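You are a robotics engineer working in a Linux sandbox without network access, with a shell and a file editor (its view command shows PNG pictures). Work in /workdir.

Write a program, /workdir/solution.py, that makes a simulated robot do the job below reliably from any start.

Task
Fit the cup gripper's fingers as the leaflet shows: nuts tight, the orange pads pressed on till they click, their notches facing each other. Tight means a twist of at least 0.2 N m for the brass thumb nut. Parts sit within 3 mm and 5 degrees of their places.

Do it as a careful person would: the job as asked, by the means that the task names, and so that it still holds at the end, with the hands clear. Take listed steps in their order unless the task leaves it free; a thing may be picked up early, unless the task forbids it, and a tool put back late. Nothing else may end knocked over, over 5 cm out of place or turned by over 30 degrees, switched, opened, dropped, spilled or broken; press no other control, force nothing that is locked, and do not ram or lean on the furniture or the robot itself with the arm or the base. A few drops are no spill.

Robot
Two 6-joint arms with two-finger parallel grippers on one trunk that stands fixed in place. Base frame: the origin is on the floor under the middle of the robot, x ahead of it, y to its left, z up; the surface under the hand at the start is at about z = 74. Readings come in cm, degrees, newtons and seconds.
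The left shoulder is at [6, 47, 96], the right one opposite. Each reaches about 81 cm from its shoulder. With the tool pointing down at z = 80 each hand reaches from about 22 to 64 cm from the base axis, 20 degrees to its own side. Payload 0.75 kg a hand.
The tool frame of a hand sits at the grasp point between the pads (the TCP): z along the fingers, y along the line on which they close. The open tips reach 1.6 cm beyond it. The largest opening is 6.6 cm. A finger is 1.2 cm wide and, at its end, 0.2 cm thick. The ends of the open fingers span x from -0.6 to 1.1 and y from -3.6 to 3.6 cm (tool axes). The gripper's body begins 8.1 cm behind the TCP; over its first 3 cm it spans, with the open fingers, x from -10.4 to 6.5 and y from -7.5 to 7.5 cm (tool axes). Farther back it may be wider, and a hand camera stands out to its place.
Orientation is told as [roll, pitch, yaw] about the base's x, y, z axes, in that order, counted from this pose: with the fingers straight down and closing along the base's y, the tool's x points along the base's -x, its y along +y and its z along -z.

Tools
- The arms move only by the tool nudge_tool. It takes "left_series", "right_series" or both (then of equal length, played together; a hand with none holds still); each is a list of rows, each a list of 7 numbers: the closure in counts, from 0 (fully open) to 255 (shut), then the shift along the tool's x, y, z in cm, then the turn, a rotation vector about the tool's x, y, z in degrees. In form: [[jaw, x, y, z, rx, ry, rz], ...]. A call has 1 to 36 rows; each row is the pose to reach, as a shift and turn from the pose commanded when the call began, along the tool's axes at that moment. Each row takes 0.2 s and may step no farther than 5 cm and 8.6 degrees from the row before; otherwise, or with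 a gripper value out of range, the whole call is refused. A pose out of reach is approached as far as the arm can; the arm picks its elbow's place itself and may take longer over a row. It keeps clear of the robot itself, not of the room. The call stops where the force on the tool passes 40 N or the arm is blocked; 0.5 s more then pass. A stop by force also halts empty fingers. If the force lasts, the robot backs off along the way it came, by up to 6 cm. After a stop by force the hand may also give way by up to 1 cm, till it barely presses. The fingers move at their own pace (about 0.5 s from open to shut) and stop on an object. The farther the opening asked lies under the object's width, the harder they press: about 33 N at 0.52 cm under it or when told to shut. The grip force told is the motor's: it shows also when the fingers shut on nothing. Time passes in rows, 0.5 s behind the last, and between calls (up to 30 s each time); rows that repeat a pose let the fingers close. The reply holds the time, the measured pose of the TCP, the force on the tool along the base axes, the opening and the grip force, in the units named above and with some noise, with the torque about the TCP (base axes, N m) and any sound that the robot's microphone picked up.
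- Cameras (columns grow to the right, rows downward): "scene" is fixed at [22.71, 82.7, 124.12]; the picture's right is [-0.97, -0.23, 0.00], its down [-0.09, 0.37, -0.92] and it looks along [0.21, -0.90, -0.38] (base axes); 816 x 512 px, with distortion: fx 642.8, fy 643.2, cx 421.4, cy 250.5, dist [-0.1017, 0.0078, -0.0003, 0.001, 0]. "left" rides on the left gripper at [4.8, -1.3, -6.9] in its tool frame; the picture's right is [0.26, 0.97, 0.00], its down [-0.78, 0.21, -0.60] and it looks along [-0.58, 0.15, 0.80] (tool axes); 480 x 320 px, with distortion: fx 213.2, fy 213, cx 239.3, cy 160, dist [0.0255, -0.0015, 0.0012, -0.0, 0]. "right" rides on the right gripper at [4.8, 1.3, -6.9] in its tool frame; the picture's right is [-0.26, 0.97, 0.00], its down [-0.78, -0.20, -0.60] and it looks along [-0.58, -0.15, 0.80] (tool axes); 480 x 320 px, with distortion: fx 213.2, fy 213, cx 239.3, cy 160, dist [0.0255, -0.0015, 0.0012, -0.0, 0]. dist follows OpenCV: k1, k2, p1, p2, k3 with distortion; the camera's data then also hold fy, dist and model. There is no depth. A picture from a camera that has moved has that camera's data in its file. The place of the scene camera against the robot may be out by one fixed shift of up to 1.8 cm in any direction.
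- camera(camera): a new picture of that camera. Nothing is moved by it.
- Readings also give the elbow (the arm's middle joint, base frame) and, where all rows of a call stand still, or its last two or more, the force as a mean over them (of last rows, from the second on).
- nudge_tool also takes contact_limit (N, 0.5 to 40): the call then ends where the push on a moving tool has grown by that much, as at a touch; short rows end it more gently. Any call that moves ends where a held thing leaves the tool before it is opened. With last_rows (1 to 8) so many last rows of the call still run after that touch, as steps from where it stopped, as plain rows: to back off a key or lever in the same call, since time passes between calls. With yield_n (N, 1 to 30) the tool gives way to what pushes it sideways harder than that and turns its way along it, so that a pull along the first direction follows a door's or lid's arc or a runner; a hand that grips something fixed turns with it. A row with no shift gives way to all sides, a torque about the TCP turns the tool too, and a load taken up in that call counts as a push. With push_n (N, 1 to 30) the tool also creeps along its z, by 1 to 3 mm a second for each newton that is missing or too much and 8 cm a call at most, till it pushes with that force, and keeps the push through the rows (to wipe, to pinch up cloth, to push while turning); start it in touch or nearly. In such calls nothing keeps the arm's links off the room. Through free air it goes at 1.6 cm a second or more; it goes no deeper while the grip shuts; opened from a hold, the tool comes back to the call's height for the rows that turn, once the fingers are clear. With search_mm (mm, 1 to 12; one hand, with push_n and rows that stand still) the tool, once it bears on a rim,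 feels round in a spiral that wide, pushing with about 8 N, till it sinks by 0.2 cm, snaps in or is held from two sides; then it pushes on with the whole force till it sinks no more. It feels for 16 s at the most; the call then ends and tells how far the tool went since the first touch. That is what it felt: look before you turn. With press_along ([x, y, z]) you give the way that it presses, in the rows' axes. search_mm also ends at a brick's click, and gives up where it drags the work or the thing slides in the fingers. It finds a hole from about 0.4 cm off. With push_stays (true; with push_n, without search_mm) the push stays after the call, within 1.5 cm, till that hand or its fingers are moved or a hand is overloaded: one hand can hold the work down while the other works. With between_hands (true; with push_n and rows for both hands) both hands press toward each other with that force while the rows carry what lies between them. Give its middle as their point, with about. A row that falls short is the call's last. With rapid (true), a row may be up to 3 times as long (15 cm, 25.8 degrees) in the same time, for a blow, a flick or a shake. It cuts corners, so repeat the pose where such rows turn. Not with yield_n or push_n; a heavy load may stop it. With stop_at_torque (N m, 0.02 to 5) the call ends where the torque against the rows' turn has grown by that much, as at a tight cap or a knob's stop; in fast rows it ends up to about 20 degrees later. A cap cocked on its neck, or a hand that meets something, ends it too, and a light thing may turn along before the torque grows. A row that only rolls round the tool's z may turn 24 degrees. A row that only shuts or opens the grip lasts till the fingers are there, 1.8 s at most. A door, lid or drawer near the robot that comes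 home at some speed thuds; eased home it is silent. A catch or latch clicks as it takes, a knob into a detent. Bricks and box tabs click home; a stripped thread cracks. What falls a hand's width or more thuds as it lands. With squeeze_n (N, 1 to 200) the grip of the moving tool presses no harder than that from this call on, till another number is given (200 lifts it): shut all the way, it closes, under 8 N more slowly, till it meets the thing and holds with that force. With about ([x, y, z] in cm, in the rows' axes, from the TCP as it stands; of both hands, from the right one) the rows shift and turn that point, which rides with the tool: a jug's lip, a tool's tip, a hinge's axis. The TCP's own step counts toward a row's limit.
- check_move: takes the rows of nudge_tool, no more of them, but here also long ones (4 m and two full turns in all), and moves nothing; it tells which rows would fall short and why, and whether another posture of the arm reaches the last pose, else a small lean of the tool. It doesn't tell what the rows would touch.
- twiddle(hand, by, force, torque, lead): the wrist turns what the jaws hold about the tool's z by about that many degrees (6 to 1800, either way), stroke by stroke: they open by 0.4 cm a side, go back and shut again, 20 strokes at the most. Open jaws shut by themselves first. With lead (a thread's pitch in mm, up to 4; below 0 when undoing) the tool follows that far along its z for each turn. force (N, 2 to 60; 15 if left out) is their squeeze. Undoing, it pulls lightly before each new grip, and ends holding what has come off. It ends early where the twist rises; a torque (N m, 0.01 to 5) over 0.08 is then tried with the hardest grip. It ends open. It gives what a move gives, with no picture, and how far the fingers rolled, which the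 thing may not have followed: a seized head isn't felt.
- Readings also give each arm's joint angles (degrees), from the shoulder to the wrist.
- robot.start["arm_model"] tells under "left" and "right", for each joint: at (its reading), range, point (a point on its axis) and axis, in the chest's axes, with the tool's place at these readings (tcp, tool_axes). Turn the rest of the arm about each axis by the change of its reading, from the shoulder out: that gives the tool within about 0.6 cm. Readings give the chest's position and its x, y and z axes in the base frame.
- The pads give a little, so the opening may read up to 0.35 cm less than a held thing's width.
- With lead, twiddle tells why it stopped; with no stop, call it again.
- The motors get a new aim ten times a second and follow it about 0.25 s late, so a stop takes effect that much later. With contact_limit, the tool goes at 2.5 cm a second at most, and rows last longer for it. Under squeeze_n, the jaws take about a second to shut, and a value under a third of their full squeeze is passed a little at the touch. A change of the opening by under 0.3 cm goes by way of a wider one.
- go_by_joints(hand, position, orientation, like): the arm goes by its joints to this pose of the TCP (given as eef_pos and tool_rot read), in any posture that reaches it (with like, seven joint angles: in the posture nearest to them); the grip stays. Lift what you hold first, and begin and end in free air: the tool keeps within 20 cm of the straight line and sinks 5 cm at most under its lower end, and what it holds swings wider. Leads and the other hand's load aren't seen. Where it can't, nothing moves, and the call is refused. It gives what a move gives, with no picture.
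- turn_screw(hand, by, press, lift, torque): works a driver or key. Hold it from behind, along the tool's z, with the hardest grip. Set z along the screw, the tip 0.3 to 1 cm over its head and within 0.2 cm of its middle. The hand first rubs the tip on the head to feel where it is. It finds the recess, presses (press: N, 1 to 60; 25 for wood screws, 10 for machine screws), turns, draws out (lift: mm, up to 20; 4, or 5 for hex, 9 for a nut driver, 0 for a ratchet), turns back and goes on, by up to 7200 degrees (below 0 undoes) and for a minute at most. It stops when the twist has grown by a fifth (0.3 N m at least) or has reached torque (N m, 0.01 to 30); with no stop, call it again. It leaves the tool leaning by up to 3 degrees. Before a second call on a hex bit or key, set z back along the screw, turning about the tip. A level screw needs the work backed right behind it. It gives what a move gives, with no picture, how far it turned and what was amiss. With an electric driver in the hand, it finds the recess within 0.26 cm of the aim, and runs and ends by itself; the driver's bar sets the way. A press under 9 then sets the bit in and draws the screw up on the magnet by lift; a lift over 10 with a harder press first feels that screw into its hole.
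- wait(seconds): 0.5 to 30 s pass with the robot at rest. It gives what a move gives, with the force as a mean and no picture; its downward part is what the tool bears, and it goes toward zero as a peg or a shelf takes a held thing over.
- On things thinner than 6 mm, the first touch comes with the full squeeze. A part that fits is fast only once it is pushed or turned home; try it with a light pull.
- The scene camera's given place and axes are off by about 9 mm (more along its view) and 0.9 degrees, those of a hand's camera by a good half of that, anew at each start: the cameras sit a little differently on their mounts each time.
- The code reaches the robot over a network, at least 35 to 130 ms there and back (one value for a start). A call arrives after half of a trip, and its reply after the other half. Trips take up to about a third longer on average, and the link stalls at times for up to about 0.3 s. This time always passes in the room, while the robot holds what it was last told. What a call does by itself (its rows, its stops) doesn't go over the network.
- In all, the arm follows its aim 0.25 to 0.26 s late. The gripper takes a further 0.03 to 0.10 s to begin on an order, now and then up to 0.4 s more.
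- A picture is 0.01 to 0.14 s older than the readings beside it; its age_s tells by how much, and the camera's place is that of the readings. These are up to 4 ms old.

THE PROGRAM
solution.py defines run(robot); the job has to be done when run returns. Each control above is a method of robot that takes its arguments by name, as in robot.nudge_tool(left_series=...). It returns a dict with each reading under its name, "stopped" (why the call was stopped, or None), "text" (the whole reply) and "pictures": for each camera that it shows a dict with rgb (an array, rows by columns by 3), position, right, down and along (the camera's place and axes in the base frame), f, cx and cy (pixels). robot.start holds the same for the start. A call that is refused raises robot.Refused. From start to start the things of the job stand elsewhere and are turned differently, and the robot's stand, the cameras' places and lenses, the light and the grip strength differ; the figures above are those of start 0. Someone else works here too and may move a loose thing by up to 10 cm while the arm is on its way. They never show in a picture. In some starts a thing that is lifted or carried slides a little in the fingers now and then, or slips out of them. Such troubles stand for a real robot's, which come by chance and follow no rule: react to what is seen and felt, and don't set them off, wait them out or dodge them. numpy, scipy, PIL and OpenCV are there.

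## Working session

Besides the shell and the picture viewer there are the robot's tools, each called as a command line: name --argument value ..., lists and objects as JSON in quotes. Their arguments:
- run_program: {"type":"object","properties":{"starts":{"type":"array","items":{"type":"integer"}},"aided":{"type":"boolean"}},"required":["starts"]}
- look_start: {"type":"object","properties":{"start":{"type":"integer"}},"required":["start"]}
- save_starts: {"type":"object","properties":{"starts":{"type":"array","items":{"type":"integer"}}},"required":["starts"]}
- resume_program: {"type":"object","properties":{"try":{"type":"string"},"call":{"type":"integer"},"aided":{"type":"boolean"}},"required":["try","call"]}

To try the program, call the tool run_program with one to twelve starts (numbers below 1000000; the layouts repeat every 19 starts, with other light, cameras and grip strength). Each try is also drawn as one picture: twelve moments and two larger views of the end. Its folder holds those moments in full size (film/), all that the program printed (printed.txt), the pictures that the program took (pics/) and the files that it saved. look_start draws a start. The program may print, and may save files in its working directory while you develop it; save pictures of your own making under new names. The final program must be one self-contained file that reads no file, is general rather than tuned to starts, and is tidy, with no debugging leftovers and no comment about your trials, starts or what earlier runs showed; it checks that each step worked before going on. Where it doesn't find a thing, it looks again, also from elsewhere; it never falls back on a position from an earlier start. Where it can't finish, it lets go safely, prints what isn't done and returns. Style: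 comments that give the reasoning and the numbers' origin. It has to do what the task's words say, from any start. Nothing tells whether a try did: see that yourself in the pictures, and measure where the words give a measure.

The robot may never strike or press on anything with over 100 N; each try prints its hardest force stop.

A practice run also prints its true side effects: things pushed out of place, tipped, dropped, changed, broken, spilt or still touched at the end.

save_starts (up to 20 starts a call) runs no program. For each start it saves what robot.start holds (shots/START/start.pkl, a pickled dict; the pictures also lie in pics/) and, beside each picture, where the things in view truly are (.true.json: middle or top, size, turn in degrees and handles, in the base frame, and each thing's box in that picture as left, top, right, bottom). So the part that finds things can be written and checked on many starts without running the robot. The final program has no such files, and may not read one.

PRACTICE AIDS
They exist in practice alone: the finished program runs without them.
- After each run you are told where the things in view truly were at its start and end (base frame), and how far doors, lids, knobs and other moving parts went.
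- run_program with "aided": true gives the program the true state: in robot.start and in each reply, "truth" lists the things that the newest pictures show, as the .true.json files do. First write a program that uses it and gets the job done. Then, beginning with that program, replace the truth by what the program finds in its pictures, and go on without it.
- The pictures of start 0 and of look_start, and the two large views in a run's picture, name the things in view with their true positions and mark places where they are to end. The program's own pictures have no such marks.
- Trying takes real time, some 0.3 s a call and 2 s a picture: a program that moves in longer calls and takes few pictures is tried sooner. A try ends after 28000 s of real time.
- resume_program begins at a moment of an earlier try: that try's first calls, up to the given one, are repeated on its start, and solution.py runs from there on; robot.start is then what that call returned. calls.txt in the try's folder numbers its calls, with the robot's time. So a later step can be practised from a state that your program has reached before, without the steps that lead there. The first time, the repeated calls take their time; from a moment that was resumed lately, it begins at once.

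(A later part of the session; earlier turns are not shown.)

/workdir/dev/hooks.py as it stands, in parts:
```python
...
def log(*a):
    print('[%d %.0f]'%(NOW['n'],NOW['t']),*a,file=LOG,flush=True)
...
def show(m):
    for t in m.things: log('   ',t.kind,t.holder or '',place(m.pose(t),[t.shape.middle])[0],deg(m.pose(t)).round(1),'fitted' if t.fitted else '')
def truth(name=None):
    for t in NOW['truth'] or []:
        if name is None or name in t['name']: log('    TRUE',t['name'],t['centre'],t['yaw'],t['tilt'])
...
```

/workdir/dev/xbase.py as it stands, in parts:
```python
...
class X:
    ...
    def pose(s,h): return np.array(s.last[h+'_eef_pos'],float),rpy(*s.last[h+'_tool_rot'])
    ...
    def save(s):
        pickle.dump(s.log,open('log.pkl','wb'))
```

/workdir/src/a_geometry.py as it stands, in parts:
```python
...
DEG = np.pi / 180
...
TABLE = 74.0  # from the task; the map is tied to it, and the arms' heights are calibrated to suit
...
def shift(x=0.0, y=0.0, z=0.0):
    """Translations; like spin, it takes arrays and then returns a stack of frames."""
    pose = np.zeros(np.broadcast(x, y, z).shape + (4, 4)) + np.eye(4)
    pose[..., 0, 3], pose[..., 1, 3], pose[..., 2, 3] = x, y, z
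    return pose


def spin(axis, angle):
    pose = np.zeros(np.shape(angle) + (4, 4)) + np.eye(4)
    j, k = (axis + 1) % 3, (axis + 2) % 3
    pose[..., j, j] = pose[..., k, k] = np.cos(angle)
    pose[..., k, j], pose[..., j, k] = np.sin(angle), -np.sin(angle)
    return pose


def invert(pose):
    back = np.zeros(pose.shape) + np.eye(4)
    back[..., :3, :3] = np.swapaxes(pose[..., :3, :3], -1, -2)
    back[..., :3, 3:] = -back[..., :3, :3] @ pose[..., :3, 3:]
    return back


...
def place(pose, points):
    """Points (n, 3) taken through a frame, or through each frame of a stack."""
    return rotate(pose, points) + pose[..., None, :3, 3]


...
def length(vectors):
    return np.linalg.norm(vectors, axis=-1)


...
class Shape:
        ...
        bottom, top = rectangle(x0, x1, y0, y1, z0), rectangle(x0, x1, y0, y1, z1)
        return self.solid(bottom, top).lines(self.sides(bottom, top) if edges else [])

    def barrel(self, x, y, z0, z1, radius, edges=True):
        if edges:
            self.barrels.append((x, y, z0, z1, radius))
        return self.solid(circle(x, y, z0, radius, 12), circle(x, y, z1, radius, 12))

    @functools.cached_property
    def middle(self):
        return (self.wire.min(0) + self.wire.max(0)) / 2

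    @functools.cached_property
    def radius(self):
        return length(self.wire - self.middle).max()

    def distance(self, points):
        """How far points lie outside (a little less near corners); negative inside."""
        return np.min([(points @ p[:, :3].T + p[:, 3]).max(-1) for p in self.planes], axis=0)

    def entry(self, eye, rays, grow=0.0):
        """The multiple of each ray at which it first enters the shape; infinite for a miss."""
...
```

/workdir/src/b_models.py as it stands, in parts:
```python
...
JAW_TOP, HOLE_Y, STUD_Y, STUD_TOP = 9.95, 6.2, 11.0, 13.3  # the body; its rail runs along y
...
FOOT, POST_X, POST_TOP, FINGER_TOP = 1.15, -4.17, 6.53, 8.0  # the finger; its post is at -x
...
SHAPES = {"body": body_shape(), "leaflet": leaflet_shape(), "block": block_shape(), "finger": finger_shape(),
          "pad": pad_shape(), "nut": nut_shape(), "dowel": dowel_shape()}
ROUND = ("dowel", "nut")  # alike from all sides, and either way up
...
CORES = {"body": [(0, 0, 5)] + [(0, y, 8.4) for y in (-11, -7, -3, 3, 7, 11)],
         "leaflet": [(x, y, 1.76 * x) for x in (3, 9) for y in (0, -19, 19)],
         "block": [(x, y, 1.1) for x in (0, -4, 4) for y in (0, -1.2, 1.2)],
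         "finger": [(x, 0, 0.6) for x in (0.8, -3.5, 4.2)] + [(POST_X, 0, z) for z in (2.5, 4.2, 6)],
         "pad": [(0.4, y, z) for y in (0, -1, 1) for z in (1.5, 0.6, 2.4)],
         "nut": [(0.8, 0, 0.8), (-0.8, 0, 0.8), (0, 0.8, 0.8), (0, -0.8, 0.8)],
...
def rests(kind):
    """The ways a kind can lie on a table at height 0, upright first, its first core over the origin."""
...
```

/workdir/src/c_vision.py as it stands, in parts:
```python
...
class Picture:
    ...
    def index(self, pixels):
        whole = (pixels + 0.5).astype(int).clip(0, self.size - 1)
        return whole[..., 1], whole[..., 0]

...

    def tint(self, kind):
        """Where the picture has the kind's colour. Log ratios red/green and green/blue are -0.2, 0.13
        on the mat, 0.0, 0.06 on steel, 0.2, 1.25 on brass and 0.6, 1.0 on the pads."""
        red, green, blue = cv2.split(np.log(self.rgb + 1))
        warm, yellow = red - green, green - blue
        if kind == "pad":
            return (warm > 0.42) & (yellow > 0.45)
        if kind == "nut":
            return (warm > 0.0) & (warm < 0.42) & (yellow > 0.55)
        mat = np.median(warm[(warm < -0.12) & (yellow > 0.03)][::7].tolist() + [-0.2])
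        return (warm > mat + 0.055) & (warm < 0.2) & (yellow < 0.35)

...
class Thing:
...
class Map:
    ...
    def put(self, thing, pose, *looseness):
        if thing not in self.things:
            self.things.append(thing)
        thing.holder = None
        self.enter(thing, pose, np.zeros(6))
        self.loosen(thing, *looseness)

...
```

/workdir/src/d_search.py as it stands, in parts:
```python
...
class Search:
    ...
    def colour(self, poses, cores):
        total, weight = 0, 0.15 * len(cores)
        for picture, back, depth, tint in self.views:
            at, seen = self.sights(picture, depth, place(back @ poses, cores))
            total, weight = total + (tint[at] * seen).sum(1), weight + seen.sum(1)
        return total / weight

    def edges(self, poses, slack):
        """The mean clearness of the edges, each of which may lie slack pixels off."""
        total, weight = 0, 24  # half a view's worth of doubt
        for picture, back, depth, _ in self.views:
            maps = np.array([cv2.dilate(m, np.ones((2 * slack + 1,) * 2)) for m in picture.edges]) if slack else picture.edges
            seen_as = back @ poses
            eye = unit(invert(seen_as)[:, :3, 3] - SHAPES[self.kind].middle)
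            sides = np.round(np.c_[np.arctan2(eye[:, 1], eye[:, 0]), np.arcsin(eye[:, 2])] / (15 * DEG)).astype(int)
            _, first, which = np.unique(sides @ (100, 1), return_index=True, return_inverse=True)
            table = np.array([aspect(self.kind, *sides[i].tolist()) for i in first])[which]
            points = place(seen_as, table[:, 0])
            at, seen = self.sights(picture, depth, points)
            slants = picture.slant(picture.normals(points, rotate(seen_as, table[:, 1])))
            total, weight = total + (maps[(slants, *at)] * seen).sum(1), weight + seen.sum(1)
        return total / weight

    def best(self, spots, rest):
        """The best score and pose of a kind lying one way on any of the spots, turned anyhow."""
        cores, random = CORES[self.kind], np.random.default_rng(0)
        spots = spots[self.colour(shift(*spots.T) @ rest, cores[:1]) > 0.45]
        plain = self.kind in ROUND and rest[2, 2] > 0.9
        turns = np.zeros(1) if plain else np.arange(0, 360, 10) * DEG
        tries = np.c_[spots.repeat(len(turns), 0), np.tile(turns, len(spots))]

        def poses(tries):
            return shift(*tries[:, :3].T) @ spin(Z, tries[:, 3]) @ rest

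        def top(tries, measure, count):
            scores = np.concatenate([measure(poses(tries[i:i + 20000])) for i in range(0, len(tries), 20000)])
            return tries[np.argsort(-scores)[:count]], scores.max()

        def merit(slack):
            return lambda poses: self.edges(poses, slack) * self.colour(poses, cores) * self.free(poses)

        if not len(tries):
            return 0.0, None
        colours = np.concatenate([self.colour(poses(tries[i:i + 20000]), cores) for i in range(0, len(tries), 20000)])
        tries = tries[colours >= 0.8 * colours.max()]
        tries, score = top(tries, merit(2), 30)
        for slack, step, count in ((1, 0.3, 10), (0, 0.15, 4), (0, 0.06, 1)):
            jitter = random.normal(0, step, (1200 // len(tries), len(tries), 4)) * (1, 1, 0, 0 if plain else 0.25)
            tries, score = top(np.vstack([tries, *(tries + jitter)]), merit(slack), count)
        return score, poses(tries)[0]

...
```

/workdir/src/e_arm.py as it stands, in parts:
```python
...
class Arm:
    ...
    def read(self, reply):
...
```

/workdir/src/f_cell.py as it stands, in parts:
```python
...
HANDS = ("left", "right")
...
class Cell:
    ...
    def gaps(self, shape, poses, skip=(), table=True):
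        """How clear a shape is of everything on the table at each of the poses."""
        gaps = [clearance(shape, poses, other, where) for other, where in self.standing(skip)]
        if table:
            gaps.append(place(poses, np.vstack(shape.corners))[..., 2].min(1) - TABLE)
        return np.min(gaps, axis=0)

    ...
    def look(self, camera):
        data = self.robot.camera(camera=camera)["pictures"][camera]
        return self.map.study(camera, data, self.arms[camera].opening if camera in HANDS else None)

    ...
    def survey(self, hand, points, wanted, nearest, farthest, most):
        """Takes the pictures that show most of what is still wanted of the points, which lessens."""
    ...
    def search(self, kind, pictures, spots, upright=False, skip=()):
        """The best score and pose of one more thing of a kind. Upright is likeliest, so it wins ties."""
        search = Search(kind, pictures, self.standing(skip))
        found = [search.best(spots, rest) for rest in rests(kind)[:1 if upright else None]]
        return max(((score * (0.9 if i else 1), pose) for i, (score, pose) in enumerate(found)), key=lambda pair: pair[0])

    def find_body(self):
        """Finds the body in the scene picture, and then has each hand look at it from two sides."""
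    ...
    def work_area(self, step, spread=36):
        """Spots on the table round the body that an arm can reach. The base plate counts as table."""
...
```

```bash
cd /workdir && cat src/e_arm.py src/f_cell.py dev/hooks.py dev/x_survey.py dev/build.sh
```

```text
# -------------------------------------------------------------------------------- moving an arm

class Trouble(Exception):
    """A step did not work out; the caller looks again and tries anew."""


def resample(path, stride, turn):
    """The joint path without its first point, cut into steps of the tool no longer than given."""
    steps = untwist(invert(links(path[:-1])[-1]) @ links(path[1:])[-1])
    counts = np.ceil(np.max([length(steps[:, :3]) / stride, length(steps[:, 3:]) / turn,
                             abs(np.diff(path, axis=0)).max(1) / (1.5 * turn)], axis=0)).clip(1)
    return np.vstack([np.linspace(a, b, int(n) + 1)[1:] for a, b, n in zip(path, path[1:], counts)])


class Arm:
    """Brings the joint readings to wanted values, to about 0.7 mm at the tool.

    Each joint sags under gravity and only starts when its aim leads by its friction play. Both
    are added to the aims. The robot takes rows relative to its last aim, which it does not tell;
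    so that is tracked here, and corrected from where the joints come to rest.
    """

    def __init__(self, robot, hand, shoulder):
        self.robot, self.hand, self.shoulder = robot, hand, shoulder
        self.closure = 0
        self.read(robot.start)
        self.lose_aim()

    def read(self, reply):
        mirror = 1 if self.hand == "right" else np.array([-1, 1, 1, -1, 1, -1])
        joints = np.delete(reply[self.hand + "_joint angles"], 2) * DEG * mirror
        # The position is told far more finely than the angles, so it has the last word.
        tcp, twists = links(joints)[-1][:3, 3], joint_twists(joints)
        miss = reply[self.hand + "_eef_pos"] - self.shoulder[:3, 3] - tcp
        self.joints = joints + np.linalg.pinv(twists[:3] + np.cross(twists[3:].T, tcp).T) @ miss
        self.opening, self.reply = reply[self.hand + "_grip_width"], reply

    @staticmethod
    def yielding(joints):
        """Each joint's sag and play, as fitted to some 500 logged moves; the play grows with the load."""
        _, shoulder, elbow, roll, bend, wrist, _ = links(joints)
        upper, fore, hand = rotate(shoulder, UPPER_ARM) / 30, elbow[:3, 2], wrist[:3, 2]
        pitch = shoulder[:3, 1]
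        sag = DEG * np.array([0, np.cross(UP, 0.83 * upper + 0.72 * fore) @ pitch,
                              np.cross(UP, 0.44 * fore + 0.21 * hand) @ pitch, np.cross(UP, 0.39 * hand) @ roll[:3, 2],
                              np.cross(UP, 0.44 * hand) @ bend[:3, 1], np.cross(UP, -0.49 * wrist[:3, 0]) @ hand])
        return sag, DEG * np.array([0.26, 0.12, 0.28, 0.14, 0.11, 0.35]) + 0.52 * abs(sag)

    def lose_aim(self):
        """After the robot has changed its aim by itself, the middle of the play is the best guess."""
        self.aim = self.joints - self.yielding(self.joints)[0]
        self.doubt = np.full(6, (0.7 * DEG) ** 2)

    def send(self, rows, **options):
        rows = [[int(row[0]), *np.round(row[1:], 4).tolist()] for row in rows]
        self.read(self.robot.nudge_tool(**{self.hand + "_series": rows}, **options))

    def follow(self, path, stride=3.0, turn=7 * DEG, free=True, **options):
        """Moves through the joint readings of path. Returns why it was stopped, or None.
        Unless the way is free, falling short tells nothing about the aim."""
        aims, at, moved = [self.aim], self.joints, np.zeros(6, bool)
        for joints in resample(np.vstack([self.joints, path]), stride, turn):
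            sag, play = self.yielding(joints)
            moves = abs(joints - at) > 0.03 * DEG
            aims.append(np.where(moves, joints - sag + np.sign(joints - at) * play, aims[-1]))
            at, moved = np.where(moves, joints, at), moved | moves
        aims = resample(np.array(aims), 4.8, 8.2 * DEG)  # just inside the limits of a row
        while len(aims):
            rows = untwist(invert(links(self.aim)[-1]) @ links(aims[:36])[-1])
            rows = rows[np.maximum.accumulate(length(rows[:, 3:])) < 150 * DEG]  # rotation vectors wrap at 180
            self.send([[self.closure, *row[:3], *row[3:] / DEG] for row in rows], **options)
            self.aim, aims = aims[len(rows) - 1], aims[len(rows):]
            if self.reply["stopped"]:
                self.lose_aim()
                return self.reply["stopped"]
        if free:  # a joint rests within some 0.13 degrees of where it should
            self.doubt += (0.08 * DEG) ** 2
            gain = moved * self.doubt / (self.doubt + (0.13 * DEG) ** 2)
            self.aim, self.doubt = self.aim + gain * (self.joints - at), (1 - gain) * self.doubt
        return None

    def set_jaws(self, opening, **options):
        """Opens or shuts to a width. The second row lets the fingers come to rest."""
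        self.closure = round(255 * (1 - min(opening / FULL_OPENING, 1)))
        self.send([[self.closure] + [0.0] * 6] * 2, **options)


# --------------------------------------------------------- the work cell: safe moves and looking

HANDS = ("left", "right")
TRAVEL_GAP = 3.0  # fast rows cut corners by a centimetre or so


def hanging(bearing, lean, roll=0.0):
    """A tool pointing down, its tips swung out by lean towards a bearing, then rolled.
    Unrolled, it closes level and has its camera on the side that it leans away from."""
    return spin(Z, bearing) @ spin(Y, np.pi - lean) @ spin(Z, roll)


def table_grid(x0, x1, y0, y1, step):
    spots = np.mgrid[x0:x1:step, y0:y1:step].reshape(2, -1).T
    return np.c_[spots, np.full(len(spots), TABLE)]


class Cell:
    def __init__(self, robot):
        self.robot, self.map = robot, Map(robot.start)
        self.arms = {hand: Arm(robot, hand, self.map.shoulders[hand]) for hand in HANDS}
        self.random = np.random.default_rng(0)
        self.lenses = {hand: Picture(hand, robot.start["pictures"][hand]) for hand in HANDS}
        self.body = None

    # ---- where things are

    def tool(self, hand):
        return self.map.tool(hand, self.arms[hand].joints)

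    def things(self, kind):
        return [thing for thing in self.map.things if thing.kind == kind]

    def held(self, hand):
        return next((thing for thing in self.map.things if thing.holder == hand), None)

    def standing(self, skip=()):
        return [(thing.shape, self.map.pose(thing)) for thing in self.map.things if not thing.holder and thing not in skip]

    def gaps(self, shape, poses, skip=(), table=True):
        """How clear a shape is of everything on the table at each of the poses."""
        gaps = [clearance(shape, poses, other, where) for other, where in self.standing(skip)]
        if table:
            gaps.append(place(poses, np.vstack(shape.corners))[..., 2].min(1) - TABLE)
        return np.min(gaps, axis=0)

    def hand_gaps(self, hand, tools, opening=None):
        """How clear a hand and its load are at each of the tool poses, of the other hand too."""
        other = HANDS[hand == "left"]
        gaps = [self.gaps(PALM, tools), self.gaps(jaws(self.arms[hand].opening if opening is None else opening), tools),
                clearance(PALM, tools, PALM, self.tool(other), 10.0) - 6]
        if load := self.held(hand):
            gaps.append(self.gaps(load.shape, tools @ self.map.frames[load]))
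        return np.min(gaps, axis=0)

    # ---- moving

    def drive(self, hand, path, **options):
        stopped = self.arms[hand].follow(path, **options)
        self.map.moved(hand, self.arms[hand].joints)
        return stopped

    def way(self, hand, goal):
        """A clear joint path to goal: straight if it can, else with the hand raised from the shoulder."""
        start = self.arms[hand].joints
        for lifts in sorted(itertools.product((0, 6, 12, 20, 30), repeat=2), key=sum):
            vias = [ends + lift * DEG * np.array([0, -1, 0, 0, 0.5, 0]) for ends, lift in zip((start, goal), lifts)]
            path = np.array([start, *[via.clip(JOINT_LOW, JOINT_HIGH) for via, lift in zip(vias, lifts) if lift], goal])
            tools = self.map.tool(hand, np.vstack([start, resample(path, 2.0, 8 * DEG)]))
            gaps = self.hand_gaps(hand, tools)
            # The ends may be closer to things; from there the gap has to open steadily.
            opens = [gaps[end] - 0.2 + 0.15 * length(tools[:, :3, 3] - tools[end, :3, 3]) for end in (0, -1)]
            if (gaps >= np.minimum(np.min(opens, axis=0), TRAVEL_GAP)).all():
                return path[1:]
        return None

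    def travel(self, hand, goal):
        path = self.way(hand, goal)
        if path is None:
            raise Trouble("no clear way for the %s hand" % hand)
        if stopped := self.drive(hand, path):
            raise Trouble("the %s hand was stopped: %s" % (hand, stopped))

    def straight(self, hand, target, stride=1.0, **options):
        """Moves the tool in a line. Returns why it was stopped, or None."""
        start = self.tool(hand)
        way = untwist(invert(start) @ target)
        count = int(max(length(way[:3]) / stride, length(way[3:]) / (6 * DEG))) + 1
        path = self.map.joints(hand, start @ twist(np.outer(np.arange(1, count + 1) / count, way)))
        slack = np.array([3, 2, 6, 5, 6, 5]) * DEG  # of the margin that the plans leave
        if ((path < JOINT_LOW - slack) | (path > JOINT_HIGH + slack)).any():
            raise Trouble("out of the %s hand's reach" % hand)
        return self.drive(hand, path, **options)

    def park(self, hand):
        """Puts a hand high up before its own shoulder, out of the other's way."""
        goal = joints_for(shift(22, -2 if hand == "left" else 2, 7) @ hanging(0, 0))
        if abs(self.arms[hand].joints - goal).max() > 5 * DEG:
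            self.travel(hand, goal)

    def use(self, hand):
        self.park(HANDS[hand == "left"])

    # ---- looking

    def look(self, camera):
        data = self.robot.camera(camera=camera)["pictures"][camera]
        return self.map.study(camera, data, self.arms[camera].opening if camera in HANDS else None)

    def viewpoints(self, hand, points, nearest, farthest, count=500):
        """Random clear poses from which a hand's camera looks at one of the points, past the
        fingers. Returns their joints and how well (0 to 1) each shows each point."""
        draw, lens, mount = self.random.uniform, self.lenses[hand], self.map.frames[hand, "mount"]
        bearing = draw(-np.pi, np.pi, count)
        tools = hanging(bearing, draw(0, 35 * DEG, count), draw(-np.pi, np.pi, count))
        rays = unit(np.c_[draw(-0.3, 0.3, count), draw(-0.5, -0.15, count), np.ones(count)])
        aimed = place(mount, rays * draw(nearest, farthest, (count, 1)))
        tools[:, :3, 3] = self.random.choice(points, count) - rotate(tools, aimed[:, None])[:, 0]
        tools = tools[within_reach(self.map.joints(hand, tools))]
        tools = tools[self.hand_gaps(hand, tools) > TRAVEL_GAP] if len(tools) else tools
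        own = [(jaws(self.arms[hand].opening), invert(mount))]
        depth, shows = lens.depths(own), np.zeros((len(tools), len(points)))
        for camera, row in zip(tools @ mount, shows):
            row[:] = Search.sights(lens, depth, place(invert(camera), points))[1]
            for shape, pose in self.standing():
                if shape.radius > 5:
                    back, seen = invert(pose), np.flatnonzero(row)
                    row[seen] *= ~shape.hides(place(back, camera[None, :3, 3])[0], place(back, points[seen]), short=2.5)
        return self.map.joints(hand, tools), shows

    def survey(self, hand, points, wanted, nearest, farthest, most):
        """Takes the pictures that show most of what is still wanted of the points, which lessens."""
        joints, shows = self.viewpoints(hand, points, nearest, farthest)
        spots, pictures = self.map.tool(hand, joints)[:, :3, 3], []
        while len(pictures) < most and len(joints):
            way = abs(joints - self.arms[hand].joints).max(1)
            gains = shows @ wanted / (1 + 0.15 * way)
            best = gains.argmax()
            if gains[best] < 0.025 * len(points):
                break
            if self.way(hand, joints[best]) is not None:
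                self.use(hand)
                self.travel(hand, joints[best])
                pictures.append(self.look(hand))
                wanted *= 1 - 0.6 * shows[best]
            shows[length(spots - spots[best]) < nearest / 4] = 0  # the next one from elsewhere
        return pictures

    def search(self, kind, pictures, spots, upright=False, skip=()):
        """The best score and pose of one more thing of a kind. Upright is likeliest, so it wins ties."""
        search = Search(kind, pictures, self.standing(skip))
        found = [search.best(spots, rest) for rest in rests(kind)[:1 if upright else None]]
        return max(((score * (0.9 if i else 1), pose) for i, (score, pose) in enumerate(found)), key=lambda pair: pair[0])

    def find_body(self):
        """Finds the body in the scene picture, and then has each hand look at it from two sides."""
        scene = self.map.study("scene", self.robot.start["pictures"]["scene"])
        _, pose = self.search("body", [scene], table_grid(28, 72, -32, 32, 1.0), upright=True)
        self.body = Thing("body")
        self.map.put(self.body, pose, 4.0, 0.0, 0.0, 5 * DEG)
        self.map.check(scene, self.body)
        scene.pose = self.map.camera(scene)
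        pictures = [self.map.study(hand, self.robot.start["pictures"][hand], self.arms[hand].opening) for hand in HANDS]
        scene.pose = self.map.camera(scene)
        x, y, _ = self.map.pose(self.body)[:3, 3]
        _, pose = self.search("leaflet", [scene] + pictures, table_grid(x + 5, x + 30, y - 22, y + 22, 1.0), upright=True)
        self.map.put(Thing("leaflet"), pose, 1.0, 0.1, 0.3 * DEG, 3 * DEG)

    def work_area(self, step, spread=36):
        """Spots on the table round the body that an arm can reach. The base plate counts as table."""
        body = self.map.pose(self.body)
        spots = table_grid(19, 76, body[1, 3] - spread, body[1, 3] + spread, step)
        spots[:, 2] += 0.6 * (abs(place(invert(body), spots)[:, :2]) < (5.5, 8.0)).all(1)
        room = np.min([shape.distance(place(invert(pose), spots + 0.6 * UP)) for shape, pose in self.standing()
                       if shape.radius > 10], axis=0)
        return spots[(room > 0.3) & (np.min([length(spots - s[:3, 3]) for s in self.map.shoulders.values()], axis=0) < 79)]




# ======== development hooks (not in the final program)
import pickle, time, traceback, sys, json
np.set_printoptions(suppress=True,linewidth=220,precision=2)
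LOG=open('log.txt','w'); REC=[]; FITS=[]; T0=time.time(); NOW={'t':0,'n':0,'truth':{}}
def log(*a):
    print('[%d %.0f]'%(NOW['n'],NOW['t']),*a,file=LOG,flush=True)
class Spy:
    def __init__(s,r): s.r=r; s.start=r.start; s.Refused=r.Refused; NOW['truth']=r.start.get('truth')
    def __getattr__(s,name):
        def call(**kw):
            o=getattr(s.r,name)(**kw); NOW['n']+=1; NOW['t']=o.get('time_s',NOW['t'])
            if o.get('truth'): NOW['truth']=o['truth']
            REC.append((name,kw,{k:v for k,v in o.items() if k!='pictures'}))
            if name!='camera':
                h=kw.get('hand') or ('left' if 'left_series' in kw else 'right')
                extra=[l for l in o['text'].split('\n') if not l.startswith(('time_s','left_','right_','chest','left joints','right joints','truth'))]
                log('  ',name[:5],h[0],len(kw.get(h+'_series',[])),{k:v for k,v in kw.items() if 'series' not in k and k!='hand'} or '',o.get(h+'_eef_pos'),'F',o.get(h+'_ft_force'),'M',o.get(h+'_moment'),'w',o.get(h+'_grip_width'),o.get(h+'_grasp_force'),*extra,*([o['stopped']] if o['stopped'] and not any(o['stopped'] in e for e in extra) else []))
            return o
        return call
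def dots(im,uv,col,s):
    for u in uv: cv2.circle(im,(int(round((u[0]+.5)*s*4-2)),int(round((u[1]+.5)*s*4-2))),3,col,-1,cv2.LINE_AA,2)
_fit=Map.fit
def _logfit(self,p,t,*a,**k):
    f=_fit(self,p,t,*a,**k); f.kind=t.kind if t else 'jaws'; FITS.append(f); return f
Map.fit=_logfit
_study=Map.study
def _logstudy(self,camera,*a,**k):
    FITS.clear(); p=_study(self,camera,*a,**k); s=2
    log('  pic',camera,' '.join('%s:%d/%.2f/%.1f/%.1f'%(f.kind[:2],f.count,f.match,f.blur,f.surprise) for f in FITS if f.match and (f.kind!='jaws' or f.match<.8)))
    im=cv2.resize(p.rgb[...,::-1].clip(0,255).astype(np.uint8),None,fx=s,fy=s,interpolation=cv2.INTER_CUBIC)
    for f in FITS:
        if f.match and f.kind!='jaws': dots(im,f.pixels[f.hits],(0,255,0),s); dots(im,f.pixels[~f.hits],(0,0,255),s)
    cv2.imwrite('fit_%03d_%s.jpg'%(NOW['n'],camera),im); return p
Map.study=_logstudy
def deg(R): return np.degrees(Rotation.from_matrix(R[:3,:3]).as_euler('xyz'))
def show(m):
    for t in m.things: log('   ',t.kind,t.holder or '',place(m.pose(t),[t.shape.middle])[0],deg(m.pose(t)).round(1),'fitted' if t.fitted else '')
def truth(name=None):
    for t in NOW['truth'] or []:
        if name is None or name in t['name']: log('    TRUE',t['name'],t['centre'],t['yaw'],t['tilt'])
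def save(cell,tag=''):
    pickle.dump(dict(map=freeze(cell),n=NOW['n']),open('state_%03d%s.pkl'%(NOW['n'],tag),'wb'))
def freeze(c):
    m=c.map; key=lambda k:m.things.index(k) if isinstance(k,Thing) and k in m.things else None if isinstance(k,Thing) else k
    return dict(things=[{k:v for k,v in vars(t).items() if k!='shape'} for t in m.things],frames=[(key(k),m.slots[k],m.frames[k]) for k in m.slots],rest={k:v for k,v in vars(m).items() if k not in('things','frames','slots')},
        arms={h:{k:v for k,v in vars(a).items() if k not in('robot','reply')} for h,a in c.arms.items()},lenses={h:{k:v for k,v in vars(p).items() if k in('size','focal','centre','distortion')} for h,p in c.lenses.items()})
def thaw(cls,robot,path):
    d=pickle.load(open(path,'rb')); NOW['n']=d['n']; d=d['map']; c=cls.__new__(cls); m=c.map=Map.__new__(Map); vars(m).update(d['rest']); m.things=[]; m.frames={}; m.slots={}
    for t in d['things']: th=Thing(t['kind']); vars(th).update(t); m.things.append(th)
    for k,s,f in d['frames']:
        k=m.things[k] if isinstance(k,int) else Thing('nut') if k is None else k; m.slots[k]=s; m.frames[k]=f
    c.robot=robot; c.random=np.random.default_rng(0); c.arms={}; c.lenses={}; c.body=c.things('body')[0]
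    for h in HANDS:
        a=c.arms[h]=Arm.__new__(Arm); vars(a).update(d['arms'][h]); a.robot=robot; p=c.lenses[h]=Picture.__new__(Picture); vars(p).update(d['lenses'][h])
    return c
def guarded(fn):
    def run(robot):
        try: fn(Spy(robot))
        except BaseException: log(traceback.format_exc()); print(traceback.format_exc()[-300:])
        finally: pickle.dump(REC,open('rec.pkl','wb')); log('real %.0f s cpu %.0f s'%(time.time()-T0,time.process_time()))
    return run
@guarded
def run(robot):
    c=Cell(robot); c.find_body(); show(c.map); pics=[]
    area=c.work_area(2.0); wanted=np.ones(len(area))
    for hand in HANDS:
        pts=place(c.map.pose(c.body),[(x,y,JAW_TOP) for x in(-2,2) for y in(-12,-6,0,6,12)])
        c.survey(hand,pts,np.ones(len(pts)),18,26,2)
        pics+=c.survey(hand,area,wanted,24,34,6); log('wanted',np.percentile(wanted,[10,50,75,90,97]))
    pics.append(c.look('scene'))
    save(c); pickle.dump([{k:v for k,v in vars(p).items() if k not in('edges','image','robot_parts')}|{'rgb':p.rgb.round().astype(np.uint8)} for p in pics],open('pics.pkl','wb'))
    spots=c.work_area(.5)
    for kind in('block','finger','finger','pad','pad','nut','nut','dowel','dowel'):
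        t0=time.process_time(); sc,M=c.search(kind,pics,spots,upright=kind!='dowel'); log(kind,sc,'%.1fs'%(time.process_time()-t0))
        if M is not None: c.map.put(Thing(kind),M,.25,.03,.3*DEG,4*DEG)
    show(c.map); truth(); save(c,'s')
#!/bin/bash
cd /workdir; cat src/*.py > solution.py; if [ -n "$1" ]; then cat dev/hooks.py "$@" >> solution.py; fi; python3 -m py_compile solution.py && wc -l solution.py
```

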